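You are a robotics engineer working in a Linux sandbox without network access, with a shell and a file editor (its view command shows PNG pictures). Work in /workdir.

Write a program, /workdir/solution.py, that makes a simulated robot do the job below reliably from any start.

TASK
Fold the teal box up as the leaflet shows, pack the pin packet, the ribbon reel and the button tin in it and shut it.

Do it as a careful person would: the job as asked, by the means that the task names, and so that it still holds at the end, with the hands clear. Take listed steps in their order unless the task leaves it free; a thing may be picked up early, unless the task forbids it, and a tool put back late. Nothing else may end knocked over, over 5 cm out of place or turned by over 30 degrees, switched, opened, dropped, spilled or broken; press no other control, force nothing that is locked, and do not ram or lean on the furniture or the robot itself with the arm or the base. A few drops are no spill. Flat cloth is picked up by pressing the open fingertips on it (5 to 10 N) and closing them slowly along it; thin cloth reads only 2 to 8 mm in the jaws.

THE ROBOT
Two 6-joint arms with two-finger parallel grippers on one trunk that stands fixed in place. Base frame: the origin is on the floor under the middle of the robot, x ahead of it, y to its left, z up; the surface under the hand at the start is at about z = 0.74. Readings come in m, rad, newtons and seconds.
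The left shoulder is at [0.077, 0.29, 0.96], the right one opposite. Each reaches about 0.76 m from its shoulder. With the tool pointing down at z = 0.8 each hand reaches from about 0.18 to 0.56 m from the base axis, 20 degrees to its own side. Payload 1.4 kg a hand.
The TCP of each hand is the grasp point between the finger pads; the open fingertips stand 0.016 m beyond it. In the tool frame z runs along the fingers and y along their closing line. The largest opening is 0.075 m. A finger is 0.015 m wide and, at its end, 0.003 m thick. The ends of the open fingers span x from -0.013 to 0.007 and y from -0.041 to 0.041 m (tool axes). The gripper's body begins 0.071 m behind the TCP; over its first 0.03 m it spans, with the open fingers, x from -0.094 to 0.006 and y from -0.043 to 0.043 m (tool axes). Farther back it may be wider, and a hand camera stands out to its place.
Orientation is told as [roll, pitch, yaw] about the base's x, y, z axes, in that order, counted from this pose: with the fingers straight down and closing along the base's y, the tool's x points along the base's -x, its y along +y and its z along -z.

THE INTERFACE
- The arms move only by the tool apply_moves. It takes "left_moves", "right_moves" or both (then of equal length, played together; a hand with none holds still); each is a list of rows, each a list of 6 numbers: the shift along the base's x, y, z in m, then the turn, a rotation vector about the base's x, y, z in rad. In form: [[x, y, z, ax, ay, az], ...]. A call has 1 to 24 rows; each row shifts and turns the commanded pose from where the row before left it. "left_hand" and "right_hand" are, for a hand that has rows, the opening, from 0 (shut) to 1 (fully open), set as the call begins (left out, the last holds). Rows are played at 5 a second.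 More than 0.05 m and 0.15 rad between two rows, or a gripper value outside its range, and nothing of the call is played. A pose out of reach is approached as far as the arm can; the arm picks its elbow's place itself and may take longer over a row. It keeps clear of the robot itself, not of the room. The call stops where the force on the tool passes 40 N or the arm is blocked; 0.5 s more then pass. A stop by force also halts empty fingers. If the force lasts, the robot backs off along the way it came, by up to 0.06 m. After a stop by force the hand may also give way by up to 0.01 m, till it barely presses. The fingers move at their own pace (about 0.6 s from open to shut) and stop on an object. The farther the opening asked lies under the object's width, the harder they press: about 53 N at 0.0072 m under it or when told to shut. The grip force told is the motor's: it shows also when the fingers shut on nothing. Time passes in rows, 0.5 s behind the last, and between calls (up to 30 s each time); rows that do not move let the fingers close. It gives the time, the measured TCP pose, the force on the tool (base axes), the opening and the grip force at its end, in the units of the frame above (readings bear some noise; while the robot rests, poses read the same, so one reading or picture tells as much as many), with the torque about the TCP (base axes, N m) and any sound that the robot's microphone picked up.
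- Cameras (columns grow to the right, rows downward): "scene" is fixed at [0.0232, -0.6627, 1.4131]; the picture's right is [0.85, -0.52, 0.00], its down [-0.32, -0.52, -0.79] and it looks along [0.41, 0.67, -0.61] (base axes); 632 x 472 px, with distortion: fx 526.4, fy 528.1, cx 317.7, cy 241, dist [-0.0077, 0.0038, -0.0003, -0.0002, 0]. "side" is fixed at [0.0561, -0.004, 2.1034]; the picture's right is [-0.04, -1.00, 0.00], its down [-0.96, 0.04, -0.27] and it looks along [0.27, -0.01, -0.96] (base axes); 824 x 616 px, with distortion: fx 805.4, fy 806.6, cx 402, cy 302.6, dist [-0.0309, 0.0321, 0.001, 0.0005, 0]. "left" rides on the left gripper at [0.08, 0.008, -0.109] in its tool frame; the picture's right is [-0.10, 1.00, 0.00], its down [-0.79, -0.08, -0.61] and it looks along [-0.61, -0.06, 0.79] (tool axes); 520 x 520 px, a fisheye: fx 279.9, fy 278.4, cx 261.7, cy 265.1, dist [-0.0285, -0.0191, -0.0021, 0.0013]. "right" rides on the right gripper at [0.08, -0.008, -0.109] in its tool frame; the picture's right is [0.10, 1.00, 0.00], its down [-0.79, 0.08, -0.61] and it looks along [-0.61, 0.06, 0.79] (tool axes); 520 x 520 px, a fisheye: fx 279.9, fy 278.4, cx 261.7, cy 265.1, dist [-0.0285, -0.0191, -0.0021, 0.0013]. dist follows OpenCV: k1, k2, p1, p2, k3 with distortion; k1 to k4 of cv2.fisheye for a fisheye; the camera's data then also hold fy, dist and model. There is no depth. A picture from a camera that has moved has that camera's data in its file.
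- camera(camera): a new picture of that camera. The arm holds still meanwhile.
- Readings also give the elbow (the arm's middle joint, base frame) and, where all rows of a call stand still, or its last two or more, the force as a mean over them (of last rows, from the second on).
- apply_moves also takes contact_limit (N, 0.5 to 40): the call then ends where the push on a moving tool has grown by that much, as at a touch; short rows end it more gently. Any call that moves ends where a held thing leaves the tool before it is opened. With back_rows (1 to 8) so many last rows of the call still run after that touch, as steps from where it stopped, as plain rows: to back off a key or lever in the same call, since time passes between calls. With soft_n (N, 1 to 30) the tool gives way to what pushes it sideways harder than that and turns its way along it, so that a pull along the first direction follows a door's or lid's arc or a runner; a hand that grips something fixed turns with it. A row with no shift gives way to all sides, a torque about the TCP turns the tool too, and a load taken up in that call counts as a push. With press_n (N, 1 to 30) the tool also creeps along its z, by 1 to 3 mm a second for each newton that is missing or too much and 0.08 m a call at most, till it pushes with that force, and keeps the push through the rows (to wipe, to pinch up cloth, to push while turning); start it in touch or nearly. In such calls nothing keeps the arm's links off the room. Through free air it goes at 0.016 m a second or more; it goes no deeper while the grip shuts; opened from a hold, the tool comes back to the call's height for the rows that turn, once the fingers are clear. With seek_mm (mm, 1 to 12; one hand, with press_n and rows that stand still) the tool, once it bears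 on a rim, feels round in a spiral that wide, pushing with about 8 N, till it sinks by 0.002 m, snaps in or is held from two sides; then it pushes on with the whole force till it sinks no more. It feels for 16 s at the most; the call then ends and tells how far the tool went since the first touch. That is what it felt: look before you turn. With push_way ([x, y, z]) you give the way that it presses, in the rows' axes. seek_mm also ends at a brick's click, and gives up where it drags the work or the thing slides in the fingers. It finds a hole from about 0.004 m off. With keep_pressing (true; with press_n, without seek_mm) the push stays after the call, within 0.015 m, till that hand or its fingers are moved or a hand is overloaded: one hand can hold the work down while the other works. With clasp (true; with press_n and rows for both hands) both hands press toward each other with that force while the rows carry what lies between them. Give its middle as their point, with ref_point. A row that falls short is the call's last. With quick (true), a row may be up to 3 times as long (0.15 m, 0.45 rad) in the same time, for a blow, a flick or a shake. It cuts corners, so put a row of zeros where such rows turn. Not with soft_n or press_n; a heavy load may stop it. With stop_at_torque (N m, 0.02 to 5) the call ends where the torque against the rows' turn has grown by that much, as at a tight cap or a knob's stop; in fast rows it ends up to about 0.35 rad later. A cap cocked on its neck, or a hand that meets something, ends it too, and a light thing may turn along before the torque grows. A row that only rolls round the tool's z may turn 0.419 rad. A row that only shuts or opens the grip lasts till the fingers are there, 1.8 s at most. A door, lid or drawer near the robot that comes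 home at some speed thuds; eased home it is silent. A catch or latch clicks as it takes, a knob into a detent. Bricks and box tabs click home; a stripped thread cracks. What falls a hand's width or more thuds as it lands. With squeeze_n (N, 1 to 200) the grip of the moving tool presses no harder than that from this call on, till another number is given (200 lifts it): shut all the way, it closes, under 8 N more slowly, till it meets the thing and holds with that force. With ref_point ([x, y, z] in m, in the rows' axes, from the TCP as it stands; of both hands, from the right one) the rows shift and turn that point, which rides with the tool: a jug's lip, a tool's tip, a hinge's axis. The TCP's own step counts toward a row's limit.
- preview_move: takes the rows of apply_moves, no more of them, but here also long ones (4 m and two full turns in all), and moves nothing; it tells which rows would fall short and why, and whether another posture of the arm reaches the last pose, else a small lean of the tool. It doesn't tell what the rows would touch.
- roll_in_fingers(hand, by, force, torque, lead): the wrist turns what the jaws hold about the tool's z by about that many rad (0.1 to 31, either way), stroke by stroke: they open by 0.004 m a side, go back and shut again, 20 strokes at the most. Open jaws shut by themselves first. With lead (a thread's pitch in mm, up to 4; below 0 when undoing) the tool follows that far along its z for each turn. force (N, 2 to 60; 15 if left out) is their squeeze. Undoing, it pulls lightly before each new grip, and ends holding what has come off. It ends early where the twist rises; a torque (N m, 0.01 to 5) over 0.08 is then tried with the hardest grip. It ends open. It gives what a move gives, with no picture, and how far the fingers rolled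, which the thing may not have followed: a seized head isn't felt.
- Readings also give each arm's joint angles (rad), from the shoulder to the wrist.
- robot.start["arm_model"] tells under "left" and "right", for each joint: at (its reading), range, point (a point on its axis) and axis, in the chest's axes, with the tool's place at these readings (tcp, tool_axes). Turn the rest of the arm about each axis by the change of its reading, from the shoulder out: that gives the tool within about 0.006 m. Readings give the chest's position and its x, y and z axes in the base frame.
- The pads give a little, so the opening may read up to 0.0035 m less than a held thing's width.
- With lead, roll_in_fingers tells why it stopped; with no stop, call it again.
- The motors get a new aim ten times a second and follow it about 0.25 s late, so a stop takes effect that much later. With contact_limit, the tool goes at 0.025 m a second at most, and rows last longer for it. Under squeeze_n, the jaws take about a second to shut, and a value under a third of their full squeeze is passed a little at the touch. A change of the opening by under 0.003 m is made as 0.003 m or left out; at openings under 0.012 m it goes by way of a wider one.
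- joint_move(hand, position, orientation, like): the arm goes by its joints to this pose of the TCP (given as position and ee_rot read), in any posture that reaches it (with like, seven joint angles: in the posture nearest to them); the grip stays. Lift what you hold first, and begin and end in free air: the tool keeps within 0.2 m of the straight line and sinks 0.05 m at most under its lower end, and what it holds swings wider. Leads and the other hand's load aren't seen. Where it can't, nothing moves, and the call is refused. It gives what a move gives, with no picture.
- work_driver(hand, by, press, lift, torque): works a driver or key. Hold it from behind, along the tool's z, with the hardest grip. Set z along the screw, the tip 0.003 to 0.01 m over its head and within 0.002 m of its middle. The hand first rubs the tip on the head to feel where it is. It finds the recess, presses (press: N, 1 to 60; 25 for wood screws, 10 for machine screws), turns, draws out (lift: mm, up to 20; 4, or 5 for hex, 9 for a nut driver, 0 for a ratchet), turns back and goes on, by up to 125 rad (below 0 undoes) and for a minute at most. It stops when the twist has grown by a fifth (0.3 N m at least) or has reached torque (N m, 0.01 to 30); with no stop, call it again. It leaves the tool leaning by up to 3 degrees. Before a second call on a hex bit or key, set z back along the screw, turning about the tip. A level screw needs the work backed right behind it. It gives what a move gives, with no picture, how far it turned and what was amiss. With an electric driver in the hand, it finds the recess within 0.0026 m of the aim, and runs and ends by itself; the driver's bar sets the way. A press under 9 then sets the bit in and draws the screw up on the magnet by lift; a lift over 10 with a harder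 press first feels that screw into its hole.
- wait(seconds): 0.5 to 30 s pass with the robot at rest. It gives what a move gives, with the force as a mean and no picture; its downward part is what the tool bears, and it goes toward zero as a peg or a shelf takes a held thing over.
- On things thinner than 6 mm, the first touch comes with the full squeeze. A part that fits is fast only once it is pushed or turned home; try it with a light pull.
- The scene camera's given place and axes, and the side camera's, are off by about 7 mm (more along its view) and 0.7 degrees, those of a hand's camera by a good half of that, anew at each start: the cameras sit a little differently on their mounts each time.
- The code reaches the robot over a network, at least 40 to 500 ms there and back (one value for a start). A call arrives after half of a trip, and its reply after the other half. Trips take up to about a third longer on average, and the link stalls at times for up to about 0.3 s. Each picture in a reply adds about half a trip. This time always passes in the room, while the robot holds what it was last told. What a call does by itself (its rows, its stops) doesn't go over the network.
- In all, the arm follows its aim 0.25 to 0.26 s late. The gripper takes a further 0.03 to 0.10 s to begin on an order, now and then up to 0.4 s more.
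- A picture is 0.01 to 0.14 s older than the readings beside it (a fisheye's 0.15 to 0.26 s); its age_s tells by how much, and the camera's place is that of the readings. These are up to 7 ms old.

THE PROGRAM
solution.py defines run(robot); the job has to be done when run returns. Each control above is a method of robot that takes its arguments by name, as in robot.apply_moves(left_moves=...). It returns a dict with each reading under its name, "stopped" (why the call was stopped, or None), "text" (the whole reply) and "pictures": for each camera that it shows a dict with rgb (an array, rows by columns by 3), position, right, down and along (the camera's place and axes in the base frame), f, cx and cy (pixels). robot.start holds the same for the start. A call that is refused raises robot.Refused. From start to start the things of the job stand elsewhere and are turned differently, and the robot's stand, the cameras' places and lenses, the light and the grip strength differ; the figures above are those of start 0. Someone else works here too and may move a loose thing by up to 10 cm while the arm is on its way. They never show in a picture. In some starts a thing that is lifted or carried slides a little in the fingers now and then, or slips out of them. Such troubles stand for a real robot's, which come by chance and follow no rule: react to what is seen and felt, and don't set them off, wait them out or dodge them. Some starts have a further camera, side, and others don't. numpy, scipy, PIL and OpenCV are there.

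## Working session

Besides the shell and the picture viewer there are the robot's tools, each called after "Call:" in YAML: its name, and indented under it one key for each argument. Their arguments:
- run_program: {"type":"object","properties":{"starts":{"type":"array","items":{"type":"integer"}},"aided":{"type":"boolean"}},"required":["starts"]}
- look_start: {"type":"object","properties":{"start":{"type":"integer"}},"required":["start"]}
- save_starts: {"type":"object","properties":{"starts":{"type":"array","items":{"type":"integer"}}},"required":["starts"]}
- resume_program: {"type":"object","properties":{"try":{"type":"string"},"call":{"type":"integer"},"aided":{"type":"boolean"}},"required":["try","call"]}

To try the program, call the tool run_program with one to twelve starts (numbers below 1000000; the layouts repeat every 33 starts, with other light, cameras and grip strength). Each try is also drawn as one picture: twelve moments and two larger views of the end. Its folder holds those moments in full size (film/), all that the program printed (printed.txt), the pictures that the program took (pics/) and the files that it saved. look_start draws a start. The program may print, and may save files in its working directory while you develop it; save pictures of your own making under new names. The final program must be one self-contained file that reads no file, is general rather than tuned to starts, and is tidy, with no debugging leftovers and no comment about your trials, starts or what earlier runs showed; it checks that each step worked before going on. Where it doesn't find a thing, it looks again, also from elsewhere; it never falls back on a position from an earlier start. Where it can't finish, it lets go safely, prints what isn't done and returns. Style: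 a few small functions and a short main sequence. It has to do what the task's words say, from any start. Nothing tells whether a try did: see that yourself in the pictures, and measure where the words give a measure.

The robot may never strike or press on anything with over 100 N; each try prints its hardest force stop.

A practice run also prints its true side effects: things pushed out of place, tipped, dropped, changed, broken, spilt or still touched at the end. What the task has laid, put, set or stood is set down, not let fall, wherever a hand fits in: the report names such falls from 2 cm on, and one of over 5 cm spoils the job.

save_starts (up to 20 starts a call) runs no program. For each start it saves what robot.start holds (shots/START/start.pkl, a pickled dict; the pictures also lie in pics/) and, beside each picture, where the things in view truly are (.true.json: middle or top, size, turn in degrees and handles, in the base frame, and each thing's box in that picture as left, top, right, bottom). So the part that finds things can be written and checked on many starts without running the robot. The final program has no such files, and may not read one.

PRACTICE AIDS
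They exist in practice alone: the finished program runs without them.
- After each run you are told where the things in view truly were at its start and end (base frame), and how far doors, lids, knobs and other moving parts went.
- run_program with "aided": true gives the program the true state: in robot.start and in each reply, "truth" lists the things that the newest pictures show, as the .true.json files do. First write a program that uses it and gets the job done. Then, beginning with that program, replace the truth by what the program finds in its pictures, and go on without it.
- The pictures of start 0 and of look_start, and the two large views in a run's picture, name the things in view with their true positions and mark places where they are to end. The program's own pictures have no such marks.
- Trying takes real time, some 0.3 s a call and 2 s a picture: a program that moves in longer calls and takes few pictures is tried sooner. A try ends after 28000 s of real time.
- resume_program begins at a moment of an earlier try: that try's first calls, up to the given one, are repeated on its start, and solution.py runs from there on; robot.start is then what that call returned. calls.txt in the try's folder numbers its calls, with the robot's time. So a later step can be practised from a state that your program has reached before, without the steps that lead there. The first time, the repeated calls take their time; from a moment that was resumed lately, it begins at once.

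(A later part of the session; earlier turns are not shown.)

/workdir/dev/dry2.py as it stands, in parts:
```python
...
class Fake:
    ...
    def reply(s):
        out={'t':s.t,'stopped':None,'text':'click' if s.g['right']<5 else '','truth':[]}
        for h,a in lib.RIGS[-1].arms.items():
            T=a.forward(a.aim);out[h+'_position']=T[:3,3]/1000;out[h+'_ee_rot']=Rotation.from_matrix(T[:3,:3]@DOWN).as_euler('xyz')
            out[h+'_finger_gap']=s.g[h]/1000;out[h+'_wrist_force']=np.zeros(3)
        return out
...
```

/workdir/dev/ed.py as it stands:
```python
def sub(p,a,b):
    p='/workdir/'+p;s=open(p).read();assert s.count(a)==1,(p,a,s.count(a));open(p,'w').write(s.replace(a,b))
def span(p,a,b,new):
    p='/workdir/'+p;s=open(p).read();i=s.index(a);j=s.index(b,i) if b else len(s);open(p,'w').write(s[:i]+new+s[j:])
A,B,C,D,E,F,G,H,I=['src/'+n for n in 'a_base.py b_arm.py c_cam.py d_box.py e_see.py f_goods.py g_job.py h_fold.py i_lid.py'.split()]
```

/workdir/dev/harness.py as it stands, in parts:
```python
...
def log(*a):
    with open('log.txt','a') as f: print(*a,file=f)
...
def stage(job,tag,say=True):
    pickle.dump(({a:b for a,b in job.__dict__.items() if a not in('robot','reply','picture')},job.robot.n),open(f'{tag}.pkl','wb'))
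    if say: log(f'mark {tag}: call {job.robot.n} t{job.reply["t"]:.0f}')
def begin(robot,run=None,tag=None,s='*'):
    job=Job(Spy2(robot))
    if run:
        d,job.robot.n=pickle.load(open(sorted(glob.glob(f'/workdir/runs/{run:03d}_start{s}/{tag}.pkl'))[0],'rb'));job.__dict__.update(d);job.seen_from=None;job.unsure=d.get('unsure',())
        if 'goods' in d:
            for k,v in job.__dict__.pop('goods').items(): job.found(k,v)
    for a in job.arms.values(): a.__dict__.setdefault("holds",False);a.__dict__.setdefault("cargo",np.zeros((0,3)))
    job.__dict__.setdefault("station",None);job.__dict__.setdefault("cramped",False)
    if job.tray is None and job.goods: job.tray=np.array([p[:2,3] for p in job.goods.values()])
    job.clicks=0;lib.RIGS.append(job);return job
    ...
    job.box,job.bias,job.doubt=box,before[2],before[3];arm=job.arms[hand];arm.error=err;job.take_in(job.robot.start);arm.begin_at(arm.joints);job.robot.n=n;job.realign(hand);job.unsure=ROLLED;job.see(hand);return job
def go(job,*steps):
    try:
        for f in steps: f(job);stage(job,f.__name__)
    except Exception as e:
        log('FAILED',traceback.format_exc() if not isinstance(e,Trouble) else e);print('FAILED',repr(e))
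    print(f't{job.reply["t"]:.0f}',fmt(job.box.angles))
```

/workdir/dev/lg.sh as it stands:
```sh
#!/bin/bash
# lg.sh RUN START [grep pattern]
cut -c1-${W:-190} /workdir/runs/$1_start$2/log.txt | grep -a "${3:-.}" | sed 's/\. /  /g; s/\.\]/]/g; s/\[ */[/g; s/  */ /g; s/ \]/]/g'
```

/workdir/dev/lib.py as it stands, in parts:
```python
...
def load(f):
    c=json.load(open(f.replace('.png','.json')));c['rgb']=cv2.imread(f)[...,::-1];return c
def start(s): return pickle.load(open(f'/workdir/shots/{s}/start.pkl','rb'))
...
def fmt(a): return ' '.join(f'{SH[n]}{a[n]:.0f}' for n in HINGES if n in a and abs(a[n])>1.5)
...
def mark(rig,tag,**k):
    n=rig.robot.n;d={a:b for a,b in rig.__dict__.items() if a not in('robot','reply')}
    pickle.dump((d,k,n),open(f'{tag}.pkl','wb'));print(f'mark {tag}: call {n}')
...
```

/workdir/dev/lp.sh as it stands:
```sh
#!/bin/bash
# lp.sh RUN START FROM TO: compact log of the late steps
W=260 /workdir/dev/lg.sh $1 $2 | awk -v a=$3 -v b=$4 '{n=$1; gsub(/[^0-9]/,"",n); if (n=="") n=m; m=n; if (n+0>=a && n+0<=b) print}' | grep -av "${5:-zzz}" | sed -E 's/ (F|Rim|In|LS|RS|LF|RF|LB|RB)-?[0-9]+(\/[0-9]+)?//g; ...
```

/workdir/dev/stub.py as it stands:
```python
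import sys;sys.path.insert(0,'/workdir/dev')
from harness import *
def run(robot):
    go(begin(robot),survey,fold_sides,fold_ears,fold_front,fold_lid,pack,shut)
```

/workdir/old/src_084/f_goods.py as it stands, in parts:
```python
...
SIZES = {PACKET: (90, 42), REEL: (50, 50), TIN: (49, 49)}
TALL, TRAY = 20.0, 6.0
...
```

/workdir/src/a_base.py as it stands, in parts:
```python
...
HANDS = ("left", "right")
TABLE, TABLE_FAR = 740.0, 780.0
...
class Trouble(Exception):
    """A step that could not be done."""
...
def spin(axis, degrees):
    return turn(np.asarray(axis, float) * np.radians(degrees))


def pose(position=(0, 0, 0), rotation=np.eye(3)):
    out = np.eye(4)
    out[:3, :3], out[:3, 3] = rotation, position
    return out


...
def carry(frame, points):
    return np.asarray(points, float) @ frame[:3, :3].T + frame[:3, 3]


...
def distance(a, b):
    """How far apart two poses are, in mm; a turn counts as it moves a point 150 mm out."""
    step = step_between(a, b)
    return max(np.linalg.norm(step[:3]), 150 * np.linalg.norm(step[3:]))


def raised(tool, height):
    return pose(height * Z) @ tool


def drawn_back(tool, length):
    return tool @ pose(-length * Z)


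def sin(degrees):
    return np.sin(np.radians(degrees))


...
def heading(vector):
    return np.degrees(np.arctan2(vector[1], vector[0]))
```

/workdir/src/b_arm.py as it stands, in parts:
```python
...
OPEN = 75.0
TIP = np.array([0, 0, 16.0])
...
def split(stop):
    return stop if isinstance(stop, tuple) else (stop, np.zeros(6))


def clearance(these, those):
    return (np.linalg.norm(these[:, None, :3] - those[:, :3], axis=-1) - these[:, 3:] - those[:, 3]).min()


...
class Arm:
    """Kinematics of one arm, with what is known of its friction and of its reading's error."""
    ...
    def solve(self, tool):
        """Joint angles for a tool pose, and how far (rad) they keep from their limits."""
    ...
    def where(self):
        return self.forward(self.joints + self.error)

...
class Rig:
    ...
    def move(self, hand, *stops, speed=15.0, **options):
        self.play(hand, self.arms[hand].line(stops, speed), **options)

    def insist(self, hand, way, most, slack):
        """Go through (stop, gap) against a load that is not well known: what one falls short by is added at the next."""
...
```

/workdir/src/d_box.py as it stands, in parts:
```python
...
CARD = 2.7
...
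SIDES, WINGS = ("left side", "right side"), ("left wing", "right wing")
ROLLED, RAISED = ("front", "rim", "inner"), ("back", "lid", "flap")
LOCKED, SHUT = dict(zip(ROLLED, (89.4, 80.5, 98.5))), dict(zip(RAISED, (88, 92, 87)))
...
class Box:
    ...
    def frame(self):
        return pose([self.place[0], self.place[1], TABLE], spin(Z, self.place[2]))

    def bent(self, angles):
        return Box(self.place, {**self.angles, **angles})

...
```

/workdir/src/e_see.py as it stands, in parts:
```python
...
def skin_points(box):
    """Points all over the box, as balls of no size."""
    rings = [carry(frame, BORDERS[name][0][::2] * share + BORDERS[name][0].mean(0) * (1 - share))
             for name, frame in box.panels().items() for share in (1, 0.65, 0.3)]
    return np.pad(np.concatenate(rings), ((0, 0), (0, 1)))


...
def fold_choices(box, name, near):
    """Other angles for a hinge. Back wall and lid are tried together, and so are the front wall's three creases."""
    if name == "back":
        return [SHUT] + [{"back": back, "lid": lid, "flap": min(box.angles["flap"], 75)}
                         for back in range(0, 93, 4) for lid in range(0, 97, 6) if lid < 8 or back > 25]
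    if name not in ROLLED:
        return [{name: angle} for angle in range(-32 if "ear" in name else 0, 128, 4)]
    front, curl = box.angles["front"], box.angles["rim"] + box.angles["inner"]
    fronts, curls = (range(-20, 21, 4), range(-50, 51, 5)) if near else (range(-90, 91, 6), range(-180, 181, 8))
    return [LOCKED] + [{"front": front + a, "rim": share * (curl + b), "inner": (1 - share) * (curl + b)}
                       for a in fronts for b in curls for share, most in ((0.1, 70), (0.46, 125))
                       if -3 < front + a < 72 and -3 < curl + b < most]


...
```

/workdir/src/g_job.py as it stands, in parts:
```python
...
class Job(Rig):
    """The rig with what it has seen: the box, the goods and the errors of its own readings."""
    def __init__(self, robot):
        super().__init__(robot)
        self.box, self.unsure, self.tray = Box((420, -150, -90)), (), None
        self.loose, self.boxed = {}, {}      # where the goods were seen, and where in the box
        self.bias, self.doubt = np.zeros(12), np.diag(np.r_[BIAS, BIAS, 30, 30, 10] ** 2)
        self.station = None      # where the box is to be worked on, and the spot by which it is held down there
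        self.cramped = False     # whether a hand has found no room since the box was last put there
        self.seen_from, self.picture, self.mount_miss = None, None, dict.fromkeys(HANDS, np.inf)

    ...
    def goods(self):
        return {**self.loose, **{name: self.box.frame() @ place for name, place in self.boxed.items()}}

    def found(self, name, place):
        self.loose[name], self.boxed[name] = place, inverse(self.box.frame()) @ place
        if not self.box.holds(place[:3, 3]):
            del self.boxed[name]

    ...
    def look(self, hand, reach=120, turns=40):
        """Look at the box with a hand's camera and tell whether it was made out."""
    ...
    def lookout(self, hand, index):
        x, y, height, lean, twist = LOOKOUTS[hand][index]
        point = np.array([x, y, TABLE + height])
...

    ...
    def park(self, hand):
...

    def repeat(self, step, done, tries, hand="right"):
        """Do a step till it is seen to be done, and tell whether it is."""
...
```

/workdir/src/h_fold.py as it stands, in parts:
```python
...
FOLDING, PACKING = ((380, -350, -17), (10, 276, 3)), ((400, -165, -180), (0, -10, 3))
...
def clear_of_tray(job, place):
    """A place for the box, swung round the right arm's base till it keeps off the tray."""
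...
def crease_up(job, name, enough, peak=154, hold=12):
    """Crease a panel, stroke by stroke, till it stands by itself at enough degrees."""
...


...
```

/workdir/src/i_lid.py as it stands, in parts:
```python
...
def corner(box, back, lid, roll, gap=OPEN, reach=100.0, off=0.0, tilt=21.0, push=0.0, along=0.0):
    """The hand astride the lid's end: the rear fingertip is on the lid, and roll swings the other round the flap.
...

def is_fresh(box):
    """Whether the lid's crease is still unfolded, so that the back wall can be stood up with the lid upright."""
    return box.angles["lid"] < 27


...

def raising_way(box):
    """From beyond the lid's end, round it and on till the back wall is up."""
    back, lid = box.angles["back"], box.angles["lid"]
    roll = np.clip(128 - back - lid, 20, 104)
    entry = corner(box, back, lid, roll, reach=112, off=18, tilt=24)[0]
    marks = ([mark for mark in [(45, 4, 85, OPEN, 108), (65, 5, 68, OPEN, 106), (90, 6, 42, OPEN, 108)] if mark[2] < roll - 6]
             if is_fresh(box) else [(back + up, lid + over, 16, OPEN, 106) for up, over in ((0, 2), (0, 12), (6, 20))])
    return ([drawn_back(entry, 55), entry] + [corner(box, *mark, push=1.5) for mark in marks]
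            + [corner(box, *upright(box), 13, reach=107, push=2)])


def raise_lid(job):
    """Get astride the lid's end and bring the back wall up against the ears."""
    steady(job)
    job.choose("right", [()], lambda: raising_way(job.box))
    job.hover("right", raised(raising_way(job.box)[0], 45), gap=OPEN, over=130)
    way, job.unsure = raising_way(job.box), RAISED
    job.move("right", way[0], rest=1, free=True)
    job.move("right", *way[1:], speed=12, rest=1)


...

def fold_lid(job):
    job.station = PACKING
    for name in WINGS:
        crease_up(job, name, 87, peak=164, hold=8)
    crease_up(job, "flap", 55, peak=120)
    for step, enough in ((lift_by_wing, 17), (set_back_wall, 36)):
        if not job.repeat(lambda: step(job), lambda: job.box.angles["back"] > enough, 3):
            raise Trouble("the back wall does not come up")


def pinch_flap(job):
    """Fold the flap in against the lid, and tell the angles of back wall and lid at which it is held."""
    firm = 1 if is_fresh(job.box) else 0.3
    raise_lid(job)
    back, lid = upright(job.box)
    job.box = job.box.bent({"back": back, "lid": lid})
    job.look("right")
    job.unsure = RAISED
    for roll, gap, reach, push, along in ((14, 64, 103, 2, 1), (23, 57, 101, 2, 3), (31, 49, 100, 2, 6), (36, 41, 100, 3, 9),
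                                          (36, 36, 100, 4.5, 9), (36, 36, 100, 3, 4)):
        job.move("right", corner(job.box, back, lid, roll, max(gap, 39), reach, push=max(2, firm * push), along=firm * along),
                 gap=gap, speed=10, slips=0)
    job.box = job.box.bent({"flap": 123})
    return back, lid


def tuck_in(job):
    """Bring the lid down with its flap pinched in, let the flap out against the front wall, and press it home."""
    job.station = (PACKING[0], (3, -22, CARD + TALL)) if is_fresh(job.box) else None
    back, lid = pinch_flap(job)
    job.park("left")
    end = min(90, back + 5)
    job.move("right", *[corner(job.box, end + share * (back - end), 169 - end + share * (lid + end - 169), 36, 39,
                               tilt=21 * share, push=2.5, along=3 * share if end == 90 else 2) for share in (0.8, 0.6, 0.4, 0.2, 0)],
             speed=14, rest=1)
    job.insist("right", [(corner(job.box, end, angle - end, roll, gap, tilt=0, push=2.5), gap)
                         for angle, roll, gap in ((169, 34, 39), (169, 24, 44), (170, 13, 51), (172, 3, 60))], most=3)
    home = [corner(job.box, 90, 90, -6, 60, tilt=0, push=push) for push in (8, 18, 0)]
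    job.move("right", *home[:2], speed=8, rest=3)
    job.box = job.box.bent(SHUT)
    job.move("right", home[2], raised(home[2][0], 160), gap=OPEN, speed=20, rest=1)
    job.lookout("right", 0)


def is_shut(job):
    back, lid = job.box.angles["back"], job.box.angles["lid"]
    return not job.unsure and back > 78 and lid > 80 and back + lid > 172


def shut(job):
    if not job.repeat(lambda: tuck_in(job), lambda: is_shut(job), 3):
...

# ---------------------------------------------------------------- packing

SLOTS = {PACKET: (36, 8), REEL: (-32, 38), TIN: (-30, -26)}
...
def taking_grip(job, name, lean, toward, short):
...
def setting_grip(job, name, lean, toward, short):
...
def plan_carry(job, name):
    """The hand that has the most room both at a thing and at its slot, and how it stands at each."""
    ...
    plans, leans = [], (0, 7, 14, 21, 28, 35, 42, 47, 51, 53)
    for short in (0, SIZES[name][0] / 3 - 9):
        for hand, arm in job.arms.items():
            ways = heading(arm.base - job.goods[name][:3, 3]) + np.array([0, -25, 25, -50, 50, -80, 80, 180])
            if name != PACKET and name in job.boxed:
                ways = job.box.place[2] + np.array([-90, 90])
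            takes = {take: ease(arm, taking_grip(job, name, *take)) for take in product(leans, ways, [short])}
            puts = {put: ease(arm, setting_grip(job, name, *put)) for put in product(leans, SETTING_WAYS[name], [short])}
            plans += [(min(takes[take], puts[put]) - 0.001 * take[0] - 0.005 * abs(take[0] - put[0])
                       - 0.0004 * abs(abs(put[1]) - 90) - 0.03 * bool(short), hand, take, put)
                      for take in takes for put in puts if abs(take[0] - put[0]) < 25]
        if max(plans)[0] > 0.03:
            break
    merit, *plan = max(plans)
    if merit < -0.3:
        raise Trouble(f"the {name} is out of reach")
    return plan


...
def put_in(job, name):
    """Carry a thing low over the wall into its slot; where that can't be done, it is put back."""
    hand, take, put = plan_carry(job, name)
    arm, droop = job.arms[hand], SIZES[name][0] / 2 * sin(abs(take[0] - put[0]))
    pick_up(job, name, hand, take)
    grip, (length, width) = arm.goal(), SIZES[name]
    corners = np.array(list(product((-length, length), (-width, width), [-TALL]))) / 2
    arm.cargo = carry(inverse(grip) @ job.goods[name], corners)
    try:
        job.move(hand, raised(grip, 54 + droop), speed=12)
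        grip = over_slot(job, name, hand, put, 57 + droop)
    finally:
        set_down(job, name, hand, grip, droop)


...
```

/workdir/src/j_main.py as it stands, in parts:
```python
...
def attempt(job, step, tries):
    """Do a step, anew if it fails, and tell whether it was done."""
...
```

```bash
cd /workdir/dev; cat > /tmp/e3.py <<'E'
from ed import *
sub(E,'''    if name == "back":
        return [SHUT] + [{"back": back, "lid": lid, "flap": min(box.angles["flap"], 75)}
                         for back in range(0, 93, 4) for lid in range(0, 97, 6) if lid < 8 or back > 25]
''','''    if name == "back" and near:
        return [SHUT] + [{"back": back, "lid": lid, "flap": min(box.angles["flap"], 75)}
                         for back in range(0, 93, 4) for lid in range(0, 97, 6) if lid < 8 or back > 25]
''')
span(I,'def is_fresh','def raise_lid','''def raising_way(box):
    """From beyond the lid's end, round it and on till the back wall is up."""
    back, lid = box.angles["back"], box.angles["lid"]
    roll = np.clip(128 - back - lid, 20, 104)
    entry = corner(box, back, lid, roll, reach=112, off=18, tilt=24)[0]
    marks = [mark for mark in [(45, 4, 85, OPEN, 108), (65, 5, 68, OPEN, 106), (90, 6, 42, OPEN, 108)] if mark[2] < roll - 6]
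    return ([drawn_back(entry, 55), entry] + [corner(box, *mark, push=1.5) for mark in marks]
            + [corner(box, 91, max(14, lid), 13, reach=107, push=2)])


''')
sub(I,'crease_up(job, "flap", 55, peak=120)','crease_up(job, "flap", 60, peak=120)')
span(I,'def pinch_flap','# ---------------------------------------------------------------- packing','''def pinch_flap(job):
    """Stand the lid up and fold the flap in against it; tell the lid's angle."""
    raise_lid(job)
    lid = max(14, job.box.angles["lid"])
    job.box = job.box.bent({"back": 91, "lid": lid})
    job.look("right")
    job.unsure = RAISED
    for roll, gap, reach, push, along in ((14, 64, 103, 2, 1), (23, 57, 101, 2, 2), (31, 49, 100, 2, 4), (36, 41, 100, 2.5, 5.5),
                                          (36, 34, 100, 2.5, 5.5), (36, 34, 100, 2.5, 3.5)):
        job.move("right", corner(job.box, 91, lid, roll, max(gap, 39), reach, push=push, along=along), gap=gap, speed=10, slips=0)
    job.box = job.box.bent({"flap": 123})
    return lid


def tuck_in(job):
    """Bring the lid down with its flap pinched in, let the flap out against the front wall, and press it home."""
    lid = pinch_flap(job)
    job.park("left")
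    job.move("right", *[corner(job.box, 90 + share, 79 + share * (lid - 79), 36, 39, tilt=21 * share, push=2.5, along=3 * share)
                        for share in (0.8, 0.6, 0.4, 0.2, 0)], speed=14, rest=1)
    job.insist("right", [(corner(job.box, 90, lid, roll, gap, tilt=0, push=2.5), gap)
                         for lid, roll, gap in ((79, 34, 39), (79, 24, 44), (80, 13, 51), (82, 3, 60))], most=3, slack=14)
    home = [corner(job.box, 90, 90, -6, 60, tilt=0, push=push) for push in (8, 18, 0)]
    job.move("right", *home[:2], speed=8, rest=3)
    if carry(job.arms["right"].where(), TIP)[2] > TABLE + 49:
        raise Trouble("the lid does not go home")
    job.box, job.shut_at = job.box.bent(SHUT), job.box.frame()
    job.move("right", home[2], raised(home[2][0], 160), gap=OPEN, speed=20, rest=1)
    job.lookout("right", 0)


def is_shut(job):
    """Whether the lid was felt to go home and is seen to have stayed there."""
    back, lid = job.box.angles["back"], job.box.angles["lid"]
    return (job.shut_at is not None and distance(job.shut_at, job.box.frame()) < 40 and not job.unsure
            and back > 78 and lid > 80 and back + lid > 172)


def shut(job):
    """The back wall stands up only as long as the lid's crease is stiff, so there is no new try once that has given."""
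    job.station = (PACKING[0], (3, -22, CARD + TALL))
    job.repeat(lambda: tuck_in(job), lambda: job.box.angles["lid"] > 40, 3)
    if not is_shut(job):
        raise Trouble("the lid does not stay shut")


''')
sub(G,'''        self.seen_from, self.picture''','''        self.shut_at = None      # where the box was when its lid went home
        self.seen_from, self.picture''')
E
PYTHONPATH=. python3 /tmp/e3.py; cd ..; cat dev/dry2.py | head -80; dev/lp.sh 084 124 330 700 | grep -a "^L\|TROUB\|mark\|set_down\|pick_up" | head -70
```

```text
"dry run with a robot that just follows and a box that obeys: python3 dev/dry2.py starts..."
import sys,os,runpy;sys.path.insert(0,'/workdir/dev')
from harness import *
import harness
TR=pickle.load(open('/workdir/dev/trays.pkl','rb'))
class Fake:
    Refused=RuntimeError
    def __init__(s,n): s.start=start(n);s.t=0;s.n=n;s.g={h:75 for h in HANDS}
    def reply(s):
        out={'t':s.t,'stopped':None,'text':'click' if s.g['right']<5 else '','truth':[]}
        for h,a in lib.RIGS[-1].arms.items():
            T=a.forward(a.aim);out[h+'_position']=T[:3,3]/1000;out[h+'_ee_rot']=Rotation.from_matrix(T[:3,:3]@DOWN).as_euler('xyz')
            out[h+'_finger_gap']=s.g[h]/1000;out[h+'_wrist_force']=np.zeros(3)
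        return out
    def apply_moves(s,**k):
        for h in HANDS:
            if h+'_hand' in k: s.g[h]=66 if k[h+'_hand']==0.4 and k.get('squeeze_n',200)<20 else max(75*k[h+'_hand'],HELD[0])
        s.t+=0.2*len(k.get('left_moves') or k['right_moves'])+1;return s.reply()
    def wait(s,seconds): s.t+=seconds;return s.reply()
HELD=[2.5]
def flook(job,hand,*a,**k):
    if not hasattr(job,'f'): job.f=1;job.box=Box(POSE[S]);job.box.place[2]=(job.box.place[2]+290)%360-290;job.loose={n:pose(TR[S][n][0],spin(Z,TR[S][n][1])) for n in SIZES};job.tray=np.array([p[:2,3] for p in job.goods.values()])
    job.unsure=();job.seen_from=hand;job.reply['t']+=1;return True
Job.look=flook;Job.shoot=lambda j,h:None;lib.spot_thing=lambda *a:True
_pu=lib.plan_carry
def pc(job,name):
    p=_pu(job,name);HELD[0]=SIZES[name][1];OUT.append(f'{p[0][0]}{p[1][0]}>{p[2][0]}/{p[2][1]}');return p
lib.plan_carry=pc
_sh=lib.hold_down
def hd(*a): HELD[0]=2.5;_sh(*a)
lib.hold_down=hd
lib.find_goods=lambda job:None
row=Arm.row;low={}
def spyrow(a,T,load):
    q=a.solve(T)[0];o=[b for b in lib.RIGS[-1].arms.values() if b is not a][0];B=a.balls(q)
    new=[a.room([T],np.array([[0,0,0,1.]])),clearance(B,o.balls(o.aim)),(B[:10,2]-B[:10,3]).min()-TABLE];low['v']=np.minimum(low.get('v',999),new)
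    if os.environ.get('V') and (new[1]<32 or new[0]<0.03 or new[2]<10): log('LOW',a.name,np.array(new)*[100,1,1],(100*q).round())
    return row(a,T,load)
Arm.row=spyrow
_fl=Arm.flight
def fl(a,target,over,obs):
    out=_fl(a,target,over,obs);r=lambda T:clearance(a.balls(a.solve(T)[0],np.r_[HAND_BALLS,FINGER_BALLS]),obs)
    fine=[between(p,q,k) for p,q in zip(out,out[1:]) for k in (0.33,0.66,1)]
    c=min(map(r,fine));fr=sys._getframe(2)
    while fr.f_code.co_name in('hover','park','lookout'): fr=fr.f_back
    if c<float(os.environ.get('CL',6)): OUT.append(f'[{a.name[0]} {fr.f_code.co_name} {r(a.goal()):.0f}>{c:.0f}>{r(target):.0f} h{a.lowest(out[0])-TABLE:.0f}]')
    return out
Arm.flight=fl
def st(job,tag): v=low.pop('v',[0,0,0]);OUT.append(f'{tag[-5:]}:{v[0]:.2f}/{v[1]:.0f}/{v[2]:.0f}')
harness.stage=st;os.chdir('/tmp');Job.note=lambda job,t:OUT.append(f'<{t}>')
for S in map(int,sys.argv[1:]):
    OUT=[];HELD[0]=2.5;open('log.txt','w');low.clear();print(S,end=' ');runpy.run_path('/workdir/dev/stub.py')['run'](Fake(S));print('   ',*list(dict.fromkeys(OUT))[1:30])
L330 t719 r s0.90 [393 -173 -179] d[-3.1 3.3 0.2] LW20 
L341 t736 r s0.90 [393 -173 -179] d[-3.1 3.1 -0] LW51 
L352 t763 r s0.69 [393 -173 -179] d[-3.3 3.9 -0.2] 
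L355 t771 r s0.91 [392 -175 -179] d[-3.9 1.9 0] 
L365 t786 r s0.91 [392 -176 -179] d[-4 0.9 -0] RW25 
L376 t802 r s0.92 [392 -177 -179] d[-3.7 0.5 -0.1] RW50 
L387 t829 r s0.89 [393 -177 -179] d[-3.2 -0.1 -0] 
L390 t836 r s0.88 [393 -177 -179] d[-2.6 0.3 0.3] 
L401 t851 r s0.84 [394 -177 -179] d[-2.5 0.8 -0] Fl29 | Fl29/33
L409 t867 r s0.88 [394 -177 -179] d[-2.4 0.9 -0.1] Fl64 
L411 t874 r s0.75 [393 -176 -179] d[-4 2.1 -0.3] Fl62 
L420 t897 r s0.89 [393 -176 -179] d[-3.6 2.2 -0.2] B19 Lid3 Fl62 
L423 t908 r s0.83 [394 -176 -179] d[-3.4 2 -0.3] B19 Lid3 Fl62 
L429 t929 r s0.81 [394 -175 -179] d[-2.8 2.6 0] B47 Lid2 Fl63 
mark fold_lid: call 429 t929
 m439 pick_up r [-327 -117 96] [-0 -1 -0] g75 f[2 1 -1] [397 -178 -179]
 TROUBLE a pose is out of the right hand's reach
 m443 pick_up r [-317 -114 32] [4 0 -6] g64 f[-1 0 0] [397 -178 -179] B45
 m447 pick_up r [-324 -116 17] [-3 -2 6] g64 f[3 1 2] [397 -178 -179]
 m448 pick_up r [-324 -116 17] [-3 -1 6] g41 f[3 1 2] [397 -178 -179]
L456 t986 r s0.10 [394 -175 -179] d[-2.8 1.6 1] B47 Lid2 Fl63 | B47/37
L463 t996 r s0.86 [394 -173 -179] d[-2.7 3.7 0.6] B37 Fl63 |
L468 t1005 r s0.30 [394 -173 -179] d[-2.7 4.7 0.6] B37 Fl63 |
L469 t1005 r s0.29 [394 -173 -179] d[-2.7 4.7 0.6] B37 Fl63 |
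 m476 set_down r [-322 -112 15] [-1 2 6] g41 f[2 1 4] [397 -177 -179]
 m477 set_down r [-324 -113 14] [-3 2 5] g49 f[3 1 3] [397 -177 -179]
 m478 set_down r [-329 -113 95] [-6 0 5] g49 f[0 -0 -0] [397 -177 -179]
 m479 set_down r [-319 -109 142] [-3 1 3] g75 f[-1 0 -1] [397 -177 -179]
L480 t1028 r s0.00 [394 -173 -179] d[-2.7 3.7 -0.4] B37 Fl63 |
 TROUBLE the box is not where the hand can fill it
 m486 pick_up r [-310 -110 96] [-0 0 -1] g75 f[-0 -1 -1] [397 -177 -179] B36
 TROUBLE a pose is out of the right hand's reach
 m489 pick_up r [-322 -120 43] [-1 -1 5] g64 f[-1 -1 1] [397 -177 -179]
 m491 pick_up r [-324 -120 17] [-4 -0 6] g64 f[3 1 3] [397 -177 -179]
 m492 pick_up r [-326 -121 17] [-6 -2 6] g41 f[4 1 1] [397 -177 -179]
L498 t1061 r s0.72 [393 -180 -179] d[-3.8 -3.2 -0.4] B35 Fl63 
 m503 set_down r [39 23 6] [3 -2 0] g41 f[0 2 8] [397 -176 -179] B8
 m504 set_down r [39 22 7] [3 -2 1] g49 f[-0 0 -0] [391 -176 -179] B8
 m505 set_down r [28 22 87] [-11 -1 5] g49 f[0 -0 -1] [391 -176 -179] B14
 m506 set_down r [32 21 137] [-7 -1 5] g75 f[-0 -0 -1] [391 -176 -179] B14
L507 t1077 r s0.84 [388 -173 -179] d[-3.4 3.3 0.2] B35 Fl63 | B35/14
 m517 pick_up r [28 32 31] [1 1 -1] g56 f[-0 -0 0] [391 -176 -179] B14 Lid2
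 m519 pick_up r [27 30 7] [0 -1 -0] g56 f[-0 -0 0] [391 -176 -179] B14 Lid2
 m520 pick_up r [27 30 6] [-0 -1 -0] g41 f[0 0 3] [391 -176 -179] B14 Lid2
L527 t1116 r s0.78 [388 -173 -179] d[-2.7 2.7 0.2] B15 Fl63 
 m529 set_down r [35 9 7] [-1 -1 3] g41 f[1 1 5] [391 -176 -179] B14 Lid2
 m530 set_down r [36 9 4] [-0 -1 -0] g49 f[1 -1 6] [391 -176 -179] B14 Lid2
 m531 set_down r [33 8 79] [-3 -1 -0] g49 f[-1 -0 -0] [391 -176 -179] B14
 m532 set_down r [35 9 128] [-1 0 -1] g75 f[0 0 -0] [391 -176 -179] B14
L533 t1129 r s0.85 [388 -173 -179] d[-2.7 2.7 0.2] B15 Fl63 
 m540 pick_up l [-309 -185 37] [2 1 -0] g72 f[0 1 -0] [391 -176 -179] B14 Lid2 Fl65
 m541 pick_up l [-309 -185 13] [1 1 1] g72 f[4 -1 1] [391 -176 -179] B14 Lid2 Fl65
 m542 pick_up l [-310 -184 13] [0 2 1] g49 f[2 -1 2] [391 -176 -179] B14 Lid2 Fl65
L549 t1163 l s0.84 [388 -175 -179] d[-2.6 1.2 0.2] B15 Fl63 
 m553 set_down l [-30 34 4] [2 -1 -2] g49 f[-1 -1 7] [392 -177 -179] B14 Lid2
 m554 set_down l [-30 34 3] [2 -1 -3] g57 f[-0 -0 4] [395 -176 -179] B14 Lid2
 m555 set_down l [-33 36 79] [-3 2 1] g57 f[-0 0 0] [395 -176 -179] B14
 m556 set_down l [-33 34 128] [-2 -0 -1] g75 f[1 0 -1] [395 -176 -179] B14
L557 t1175 l s0.88 [389 -176 -179] d[-6.2 0.5 -0.2] B15 Fl63 
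 m563 pick_up l [-310 -266 34] [2 -2 -3] g71 f[-2 -0 1] [395 -176 -179] B14 Lid2 Fl65
 m565 pick_up l [-312 -264 11] [1 -0 -0] g71 f[-0 1 2] [395 -176 -179] B14 Lid2 Fl65
 m566 pick_up l [-312 -264 11] [0 0 -0] g48 f[0 -1 2] [395 -176 -179] B14 Lid2 Fl65
L573 t1202 l s0.82 [389 -176 -179] d[-5.9 -0.5 -0.4] B15 Fl63 
 m575 set_down l [-30 -19 8] [2 3 2] g48 f[0 -1 5] [395 -176 -179] B14
 m576 set_down l [-29 -20 3] [2 2 -2] g56 f[1 -1 6] [398 -169 -179] B15
 m577 set_down l [-32 -17 84] [-3 4 6] g56 f[-0 -0 -1] [398 -169 -179] B15
 m578 set_down l [-31 -18 134] [-2 2 6] g75 f[0 -1 -1] [398 -169 -179] B15
L579 t1211 l s0.91 [390 -174 -180] d[-8.1 -5.4 -0.6] B17 Fl63 
mark pack: call 579 t1211
L584 t1217 l s0.90 [391 -173 -180] d[-7 -3.6 -0.7] B16 Fl63 
```

```bash
cd /workdir/dev; cat > pc1.py <<'E'
from harness import *
d,n=pickle.load(open('/workdir/runs/084_start124/fold_lid.pkl','rb'))
job=Job.__new__(Job);job.__dict__.update(d)
print({k:(v[:3,3].round(),round(heading(v[:3,0]))) for k,v in job.goods.items()},job.box.place,fmt(job.box.angles))
name=PACKET
others = [np.r_[place[:3, 3], 12] for other, place in job.goods.items() if other != name]
obstacles = np.r_[others, skin_points(job.box)]
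parked = {hand: job.arms[other].balls(job.arms[other].solve(PARKS[other])[0]) for hand, other in (HANDS, HANDS[::-1])}
def ease(arm, grip):
    balls = arm.balls(arm.solve(grip)[0])
    clear = min(clearance(balls, obstacles), (balls[:, 2] - balls[:, 3]).min() - TABLE + 6)
    room = arm.room([grip, raised(grip, 70)], parked[arm.name])
    return f'{room:.2f}/{clear:.0f}'
leans=(0, 7, 14, 21, 28, 35, 42, 47, 51, 53,58)
for short in (0,21):
  for hand,arm in job.arms.items():
    print(hand,short,'take',[ease(arm,taking_grip(job,name,l,heading(arm.base - job.goods[name][:3, 3]),short)) for l in leans])
    for w in (-90,90): print('   put',w,[ease(arm,setting_grip(job,name,l,w,short)) for l in leans])
print(plan_carry(job,name))
E
python3 pc1.py; python3 - <<'E'
import pickle,numpy as np
TR=pickle.load(open('/workdir/dev/trays.pkl','rb'))
for s in range(33):
    print(s,' '.join(f"{n[:3]} {int(TR[s][n][0][0])},{int(TR[s][n][0][1])} y{int(TR[s][n][1])} dl{np.hypot(TR[s][n][0][0]-60,TR[s][n][0][1]-300):.0f}" for n in TR[s] if n in('pin packet','ribbon reel','button tin')))
E
```

```text
{'ribbon reel': (array([699.,  18., 756.]), 0), 'button tin': (array([695.,  95., 756.]), 0), 'pin packet': (array([714., -55., 756.]), -169)} [ 394.2 -175.4 -179. ] F92 Rim80 In98 B47 Lid2 Fl63 LS90 LF93 LB90 LW91 RS89 RF89 RB82 RW97
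left 0 take ['-4.85/14', '-4.32/15', '-3.80/16', '-3.30/18', '-2.82/20', '-2.36/23', '-1.93/25', '-1.64/21', '-1.42/12', '-1.32/7', '-1.08/-4']
   put -90 ['-1.37/-12', '-0.93/0', '-0.49/13', '-0.07/21', '0.33/21', '0.70/20', '0.70/19', '0.67/15', '0.63/8', '0.61/3', '0.56/-10']
   put 90 ['-0.51/20', '-0.60/8', '-1.04/-3', '-1.50/-12', '-1.96/-10', '-2.42/-3', '-2.88/-4', '-3.19/1', '-3.44/6', '-3.56/8', '-3.85/-0']
right 0 take ['-4.02/16', '-3.39/17', '-2.78/19', '-2.18/22', '-1.61/24', '-1.08/26', '-0.60/27', '-0.29/22', '-0.05/12', '0.05/6', '0.30/-7']
   put -90 ['0.26/10', '0.19/21', '0.12/21', '0.04/21', '-0.04/21', '-0.13/20', '-0.23/19', '-0.31/15', '-0.37/8', '-0.40/3', '-0.49/-10']
   put 90 ['0.59/20', '0.57/20', '0.56/11', '0.55/3', '0.54/-11', '0.54/-14', '0.55/-2', '0.55/-3', '0.50/-7', '0.47/-9', '0.39/-10']
left 21 take ['-4.47/15', '-3.97/16', '-3.47/17', '-2.99/19', '-2.52/21', '-2.08/23', '-1.67/25', '-1.39/21', '-1.18/12', '-1.08/7', '-0.84/-5']
   put -90 ['-1.05/-5', '-0.63/8', '-0.21/21', '0.19/21', '0.57/21', '0.73/20', '0.72/14', '0.67/10', '0.63/6', '0.61/3', '0.56/-10']
   put 90 ['-0.53/12', '-0.90/0', '-1.36/-9', '-1.83/-13', '-2.31/-10', '-2.79/1', '-3.26/2', '-3.59/7', '-3.85/12', '-3.97/9', '-4.27/1']
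right 21 take ['-3.58/17', '-2.97/18', '-2.37/20', '-1.80/23', '-1.25/24', '-0.74/27', '-0.27/28', '0.03/22', '0.26/12', '0.36/6', '0.60/-7']
   put -90 ['0.20/20', '0.13/21', '0.06/21', '-0.02/21', '-0.10/21', '-0.19/20', '-0.28/14', '-0.36/10', '-0.42/6', '-0.45/3', '-0.53/-10']
   put 90 ['0.58/20', '0.56/12', '0.55/5', '0.54/-10', '0.54/-14', '0.54/-3', '0.51/-7', '0.44/-9', '0.39/-5', '0.35/-8', '0.27/-14']
['right', (53, np.float64(-79.46796447558381), 0), (47, 90, 0)]
0 pin 333,212 y30 dl287 rib 371,147 y-153 dl347 but 397,75 y19 dl405
1 pin 398,299 y-19 dl338 rib 375,227 y158 dl323 but 339,160 y-30 dl312
2 pin 487,37 y-118 dl501 rib 420,71 y59 dl427 but 359,117 y-129 dl351
3 pin 479,231 y-91 dl425 rib 404,232 y86 dl351 but 329,246 y-102 dl274
4 pin 526,308 y-7 dl466 rib 519,233 y170 dl464 but 497,160 y-18 dl459
5 pin 603,94 y-177 dl581 rib 598,170 y0 dl553 but 608,245 y172 dl551
6 pin 464,191 y-118 dl418 rib 397,226 y59 dl345 but 337,273 y-129 dl278
7 pin 490,178 y88 dl447 rib 565,177 y-95 dl520 but 640,161 y77 dl596
8 pin 428,155 y138 dl396 rib 477,212 y-45 dl426 but 538,259 y127 dl480
9 pin 522,22 y-91 dl539 rib 447,23 y86 dl476 but 372,38 y-102 dl407
10 pin 637,275 y-4 dl578 rib 633,200 y173 dl582 but 615,125 y-15 dl582
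11 pin 525,120 y-88 dl499 rib 449,117 y89 dl430 but 374,127 y-99 dl359
12 pin 322,143 y108 dl305 rib 393,167 y-75 dl359 but 469,178 y97 dl427
13 pin 287,175 y57 dl259 rib 351,135 y-126 dl335 but 407,84 y46 dl409
14 pin 500,211 y-47 dl449 rib 446,159 y130 dl411 but 382,117 y-58 dl370
15 pin 250,-8 y87 dl362 rib 326,-11 y-96 dl409 but 400,-28 y76 dl472
16 pin 340,-2 y171 dl412 rib 351,73 y-12 dl369 but 376,145 y160 dl352
17 pin 442,184 y54 dl399 rib 503,141 y-129 dl471 but 557,86 y43 dl541
18 pin 424,120 y171 dl406 rib 434,194 y-12 dl389 but 459,267 y160 dl400
19 pin 487,228 y-93 dl433 rib 412,232 y84 dl359 but 337,249 y-104 dl282
20 pin 363,130 y111 dl347 rib 433,158 y-72 dl399 but 508,172 y100 dl466
21 pin 484,-10 y175 dl525 rib 490,65 y-8 dl490 but 510,139 y164 dl478
22 pin 551,129 y146 dl520 rib 592,192 y-37 dl543 but 644,247 y135 dl586
23 pin 408,245 y-76 dl352 rib 336,226 y101 dl286 but 259,219 y-87 dl215
24 pin 479,328 y10 dl420 rib 494,254 y-173 dl436 but 495,178 y-1 dl452
25 pin 715,-60 y-169 dl747 rib 699,14 y8 dl700 but 697,90 y-180 dl671
26 pin 438,128 y-87 dl415 rib 363,122 y90 dl351 but 287,131 y-98 dl283
27 pin 505,200 y40 dl456 rib 554,143 y-143 dl518 but 593,77 y29 dl578
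28 pin 474,100 y128 dl460 rib 533,148 y-55 dl497 but 600,184 y117 dl552
29 pin 353,131 y101 dl338 rib 427,147 y-82 dl398 but 503,149 y90 dl468
30 pin 608,198 y-127 dl557 rib 547,243 y50 dl490 but 495,298 y-138 dl435
31 pin 421,139 y124 dl395 rib 483,182 y-59 dl439 but 552,214 y113 dl499
32 pin 399,262 y13 dl341 rib 417,189 y-170 dl374 but 421,112 y2 dl407
```

```bash
cd /workdir/dev; cat > pc2.py <<'E'
from harness import *
from multiprocessing import Pool
d,n=pickle.load(open('/workdir/runs/084_start124/fold_lid.pkl','rb'))
TR=pickle.load(open('/workdir/dev/trays.pkl','rb'))
def one(S):
    job=Job.__new__(Job);job.__dict__.update(d);job.arms={h:Arm(h,start(S)) for h in HANDS}
    job.loose={n:pose(np.r_[TR[S][n][0][:2],756],spin(Z,TR[S][n][1])) for n in SIZES};job.boxed={};job.tray=np.array([p[:2,3] for p in job.goods.values()])
    job.box=clear_of_tray(job,PACKING[0]);out=[]
    for name in SLOTS:
        try: p=plan_carry(job,name);out.append(f'{p[0][0]}{p[1][0]}>{p[2][0]}/{p[2][1]}'+('s' if p[1][2] else ''))
        except Trouble as e: out.append('X')
        job.found(name,job.box.frame()@pose(np.r_[SLOTS[name],12],spin(Z,90)))
    return f'{S}:'+' '.join(out)
with Pool(4) as p: print(' | '.join(p.map(one,range(33))))
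E
nproc; time python3 pc2.py; cat > /tmp/e4.py <<'E'
from ed import *
sub(I,'''        room = arm.room([grip, raised(grip, 70)], parked[arm.name])
        return min(room if room > 0 else 10 * room, (clear + 4) / 60, 0.16)
''','''        room = min(arm.room([grip, raised(grip, 70)], parked[arm.name]), clear / 60)
        return min(room, 10 * room, 0.16)
''')
sub(I,'''            plans += [(min(takes[take], puts[put]) - 0.001''','''            plans += [(takes[take] + puts[put] - 0.001''')
sub(I,'if abs(take[0] - put[0]) < 25]','if abs(take[0] - put[0]) < 38]')
sub(I,'if max(plans)[0] > 0.03:','if max(plans)[0] > 0.19:')
sub(I,'arm, droop = job.arms[hand], SIZES[name][0] / 2 * sin(abs(take[0] - put[0]))','arm, droop = job.arms[hand], (SIZES[name][0] / 2 + take[2]) * sin(abs(take[0] - put[0]))')
E
PYTHONPATH=. python3 /tmp/e4.py; python3 pc2.py
```

```text
2
0:l14>28/-90 r21>21/-90 r14>14/90 | 1:l28>28/-90 l47>47/-90 r21>21/90 | 2:l28>28/-90 r14>14/-90 r14>14/90 | 3:l28>28/-90 l47>47/-90 l35>35/-90 | 4:l28>28/-90 l47>47/-90 l35>35/-90 | 5:l28>28/-90 l47>47/-90 l35>35/-90 | 6:l28>28/-90 l47>47/-90 l35>35/-90 | 7:l28>28/-90 l47>47/-90 l35>35/-90 | 8:l28>28/-90 l47>47/-90 l35>35/-90 | 9:l28>28/-90 r7>7/90 r0>0/-90 | 10:l28>28/-90 l47>47/-90 l35>35/-90 | 11:l28>28/-90 r28>28/-70 r21>21/90 | 12:r14>14/90 r28>28/-70 l35>35/-90 | 13:l28>28/-90 r14>14/-90 r14>14/90 | 14:l28>28/-90 l47>47/-90 r14>14/90 | 15:r0>0/90 r0>0/90 r0>0/-90 | 16:r0>0/90 r0>0/90 r21>21/90 | 17:l28>28/-90 l47>47/-90 l35>35/-90 | 18:l28>28/-90 l47>47/-90 l35>35/-90 | 19:l28>28/-90 l47>47/-90 l35>35/-90 | 20:l28>28/-90 r28>28/-70 l35>35/-90 | 21:r14>14/90 r28>28/-70 l35>35/-70 | 22:l28>28/-90 l47>47/-90 l35>35/-90 | 23:l28>28/-90 l47>47/-90 r42>42/-70 | 24:l28>28/-90 l47>47/-90 l35>35/-90 | 25:r53>47/90 l53>47/-90s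 l47>42/-110 | 26:l28>28/-90 r14>14/-90 r14>14/90 | 27:l28>28/-90 l47>47/-90 l35>35/-90 | 28:l28>28/-90 l47>47/-90 l35>35/-90 | 29:r14>14/90 r28>28/-70 l35>35/-90 | 30:l42>42/-90 l47>47/-90 l35>35/-90 | 31:l28>28/-90 l47>47/-90 l35>35/-90 | 32:l28>28/-90 l47>47/-90 r21>21/90
0:l14>28/-90 r21>21/-90 r7>7/-70 | 1:l28>28/-90 r35>28/-70 r21>21/90 | 2:l28>28/-90 r14>14/-90 r21>21/90 | 3:l28>28/-90 l47>47/-90 l28>28/-70 | 4:l28>28/-90 l47>47/-90 l28>28/-70 | 5:l28>28/-90 l47>47/-90 l28>28/-70 | 6:l28>28/-90 l47>47/-90 l28>28/-70 | 7:l28>28/-90 l47>47/-90 l35>35/-90 | 8:l28>28/-90 l47>47/-90 l28>28/-70 | 9:l28>28/-90 r7>7/90 r0>0/-90 | 10:l28>28/-90 l47>47/-90 l28>28/-70 | 11:l28>28/-90 r28>28/-70 r21>21/90 | 12:r14>14/90 r28>28/-70 l28>28/-70 | 13:l28>28/-90 r14>14/-90 r21>21/90 | 14:l28>28/-90 r35>28/-70 r21>21/90 | 15:r0>0/90 r0>0/90 r0>0/-90 | 16:r0>0/90 r0>0/90 r21>21/90 | 17:l28>28/-90 l47>47/-90 l28>28/-70 | 18:l28>28/-90 r35>28/-70 l28>28/-70 | 19:l28>28/-90 l47>47/-90 l28>28/-70 | 20:l28>28/-90 r28>28/-70 l28>28/-70 | 21:r14>14/90 r28>28/-70 l35>35/-70 | 22:l28>28/-90 l47>47/-90 l28>28/-70 | 23:l28>28/-90 r28>28/-70 r47>35/-70 | 24:l28>28/-90 l47>47/-90 l28>28/-70 | 25:r51>14/90s l53>47/-90s l47>35/-90 | 26:l28>28/-90 r14>14/-90 r7>7/-70 | 27:l28>28/-90 l47>47/-90 l28>28/-70 | 28:l28>28/-90 l47>47/-90 l28>28/-70 | 29:r14>14/90 r28>28/-70 l28>28/-70 | 30:l42>42/-90 l47>47/-90 l28>28/-70 | 31:l28>28/-90 l47>47/-90 l28>28/-70 | 32:l28>28/-90 r35>28/-70 r21>21/90
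real	0m44.731s
user	1m26.262s
sys	0m0.472s
```

```bash
cd /workdir/dev; cat > /tmp/e5.py <<'E'
from ed import *
sub(I,'''        room = min(arm.room([grip, raised(grip, 70)], parked[arm.name]), clear / 60)
        return min(room, 10 * room, 0.16)
''','''        room = arm.room([grip, raised(grip, 70)], parked[arm.name])
        return min(room, 10 * room, clear / 35, 0.16)
''')
E
PYTHONPATH=. python3 /tmp/e5.py; python3 pc2.py
cat > rw.py <<'E'
from harness import *
for f in sorted(glob.glob('/workdir/runs/084_start*/fold_lid.pkl')+glob.glob('/workdir/runs/079_start*/fold_lid.pkl')):
    d,n=pickle.load(open(f,'rb'));job=Job.__new__(Job);job.__dict__.update(d)
    print(f.split('/')[3],job.box.place.round(),*[round(job.room('right',raising_way(job.box.bent(b))),2) for b in ({'back':19},{})],end=' | ')
E
python3 rw.py
```

```text
0:l14>28/-90 r21>21/-90 r14>14/90 | 1:l28>28/-90 l47>47/-90 r21>21/90 | 2:l28>28/-90 r14>14/-90 r14>14/90 | 3:l28>28/-90 l47>47/-90 l35>35/-90 | 4:l28>28/-90 l47>47/-90 l35>35/-90 | 5:l28>28/-90 l47>47/-90 l35>35/-90 | 6:l28>28/-90 l47>47/-90 l35>35/-90 | 7:l28>28/-90 l47>47/-90 l35>35/-90 | 8:l28>28/-90 l47>47/-90 l35>35/-90 | 9:l28>28/-90 r7>7/90 r0>0/-90 | 10:l28>28/-90 l47>47/-90 l35>35/-90 | 11:l28>28/-90 r28>28/-70 r21>21/90 | 12:r14>14/90 r28>28/-70 l35>35/-90 | 13:l28>28/-90 r14>14/-90 r14>14/90 | 14:l28>28/-90 l47>47/-90 r14>14/90 | 15:r0>0/90 r0>0/90 r0>0/-90 | 16:r0>0/90 r0>0/90 r21>21/90 | 17:l28>28/-90 l47>47/-90 l35>35/-90 | 18:l28>28/-90 l47>47/-90 l35>35/-90 | 19:l28>28/-90 l47>47/-90 l35>35/-90 | 20:l28>28/-90 r28>28/-70 l35>35/-90 | 21:r14>14/90 r28>28/-70 l35>35/-70 | 22:l28>28/-90 l47>47/-90 l35>35/-90 | 23:l28>28/-90 l47>47/-90 r47>35/-70 | 24:l28>28/-90 l47>47/-90 l35>35/-90 | 25:r51>14/90s l53>47/-90s l47>35/-90 | 26:l28>28/-90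 r14>14/-90 r14>14/90 | 27:l28>28/-90 l47>47/-90 l35>35/-90 | 28:l28>28/-90 l47>47/-90 l35>35/-90 | 29:r14>14/90 r28>28/-70 l35>35/-90 | 30:l42>42/-90 l47>47/-90 l35>35/-90 | 31:l28>28/-90 l47>47/-90 l35>35/-90 | 32:l28>28/-90 l47>47/-90 r21>21/90
079_start12 [ 398. -173. -179.] 0.29 0.35 | 079_start15 [ 408. -204. -187.] 0.31 0.27 | 079_start19 [ 399. -173. -179.] 0.38 0.36 | 079_start2 [ 397. -173. -179.] 0.33 0.35 | 079_start25 [ 399. -172. -180.] 0.37 0.35 | 079_start30 [ 393. -174. -181.] 0.33 0.3 | 079_start4 [ 398. -174. -179.] 0.39 0.34 | 079_start7 [ 399. -173. -180.] 0.34 0.36 | 084_start101 [ 396. -170. -180.] 0.36 0.35 | 084_start106 [ 402. -172. -181.] 0.36 0.36 | 084_start111 [ 401. -170. -179.] 0.38 0.36 | 084_start115 [ 405. -198. -184.] 0.35 0.32 | 084_start120 [ 404. -195. -184.] 0.34 0.32 | 084_start124 [ 394. -175. -179.] 0.31 0.33 | 084_start126 [ 402. -170. -181.] 0.32 0.35 | 084_start129 [ 395. -170. -180.] 0.35 0.35 | 084_start99 [ 397. -170. -179.] 0.38 0.37 | 
```

```bash
cd /workdir/dev; cat > /tmp/e6.py <<'E'
from ed import *
sub(I,'''def fold_lid(job):
    job.station = PACKING
    for name in WINGS:
        crease_up(job, name, 87, peak=164, hold=8)
    crease_up(job, "flap", 60, peak=120)
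    for step''','''def fold_back(job):
    for step''')
sub(I,'''            raise Trouble("the back wall does not come up")
''','''            raise Trouble("the back wall does not come up")


def fold_lid(job):
    job.station = PACKING
    for name in WINGS:
        crease_up(job, name, 87, peak=164, hold=8)
    crease_up(job, "flap", 60, peak=120)
    fold_back(job)
''')
sub(I,'''    job.station = (PACKING[0], (3, -22, CARD + TALL))
''','''    job.station = (PACKING[0], (3, -22, CARD + TALL))
    fold_back(job)
''')
sub('dev/harness.py','''job.__dict__.setdefault("cramped",False)''','''job.__dict__.setdefault("cramped",False);job.__dict__.setdefault("shut_at",None)''')
sub('dev/harness.py','''def go(job,*steps):''','''def full(robot):
    job=begin(robot)
    try:
        for f in STEPS.values():
            if not attempt(job,f,2): log('FAILED',f.__name__);print('FAILED',f.__name__);break
            stage(job,f.__name__)
        for hand in HANDS: attempt(job,lambda job: job.park(hand),2)
    except Exception as e:
        log('FAILED',traceback.format_exc());print('FAILED',repr(e))
    print(f't{job.reply["t"]:.0f}',fmt(job.box.angles))
def go(job,*steps):''')
E
PYTHONPATH=. python3 /tmp/e6.py; cd ..; python3 dev/dry2.py 0 25 15 2>&1 | cut -c1-600; cat > dev/stub2.py <<'E'
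import sys;sys.path.insert(0,'/workdir/dev')
from harness import *
def run(robot):
    full(robot)
E
cp dev/stub2.py solution.py; rm -rf old/src_087; cp -r src old/src_087
```

```text
0 t938 F89 Rim80 In98 B88 Lid92 Fl87 LS90 LF90 LB90 LW96 RS90 RF90 RB90 RW96
    sides:0.25/154/17 _ears:0.19/41/87 front:0.26/214/44 d_lid:0.18/59/17 l14>28/-90 r21>21/-90 r14>14/90 pack:0.12/142/17 shut:0.15/47/37
25 t924 F89 Rim80 In98 B88 Lid92 Fl87 LS90 LF90 LB90 LW96 RS90 RF90 RB90 RW96
    sides:0.06/154/17 _ears:0.25/41/71 front:0.26/214/44 d_lid:0.17/59/17 r51>35/90 l53>47/-90 l47>42/-110 pack:0.08/168/0 shut:0.15/47/37
15 t934 F89 Rim80 In98 B88 Lid92 Fl87 LS90 LF90 LB90 LW96 RS90 RF90 RB90 RW96
    sides:0.12/130/17 _ears:0.22/39/70 front:0.15/188/44 d_lid:0.18/60/17 r0>0/90 r0>0/-90 pack:0.01/195/17 shut:0.15/47/37
```

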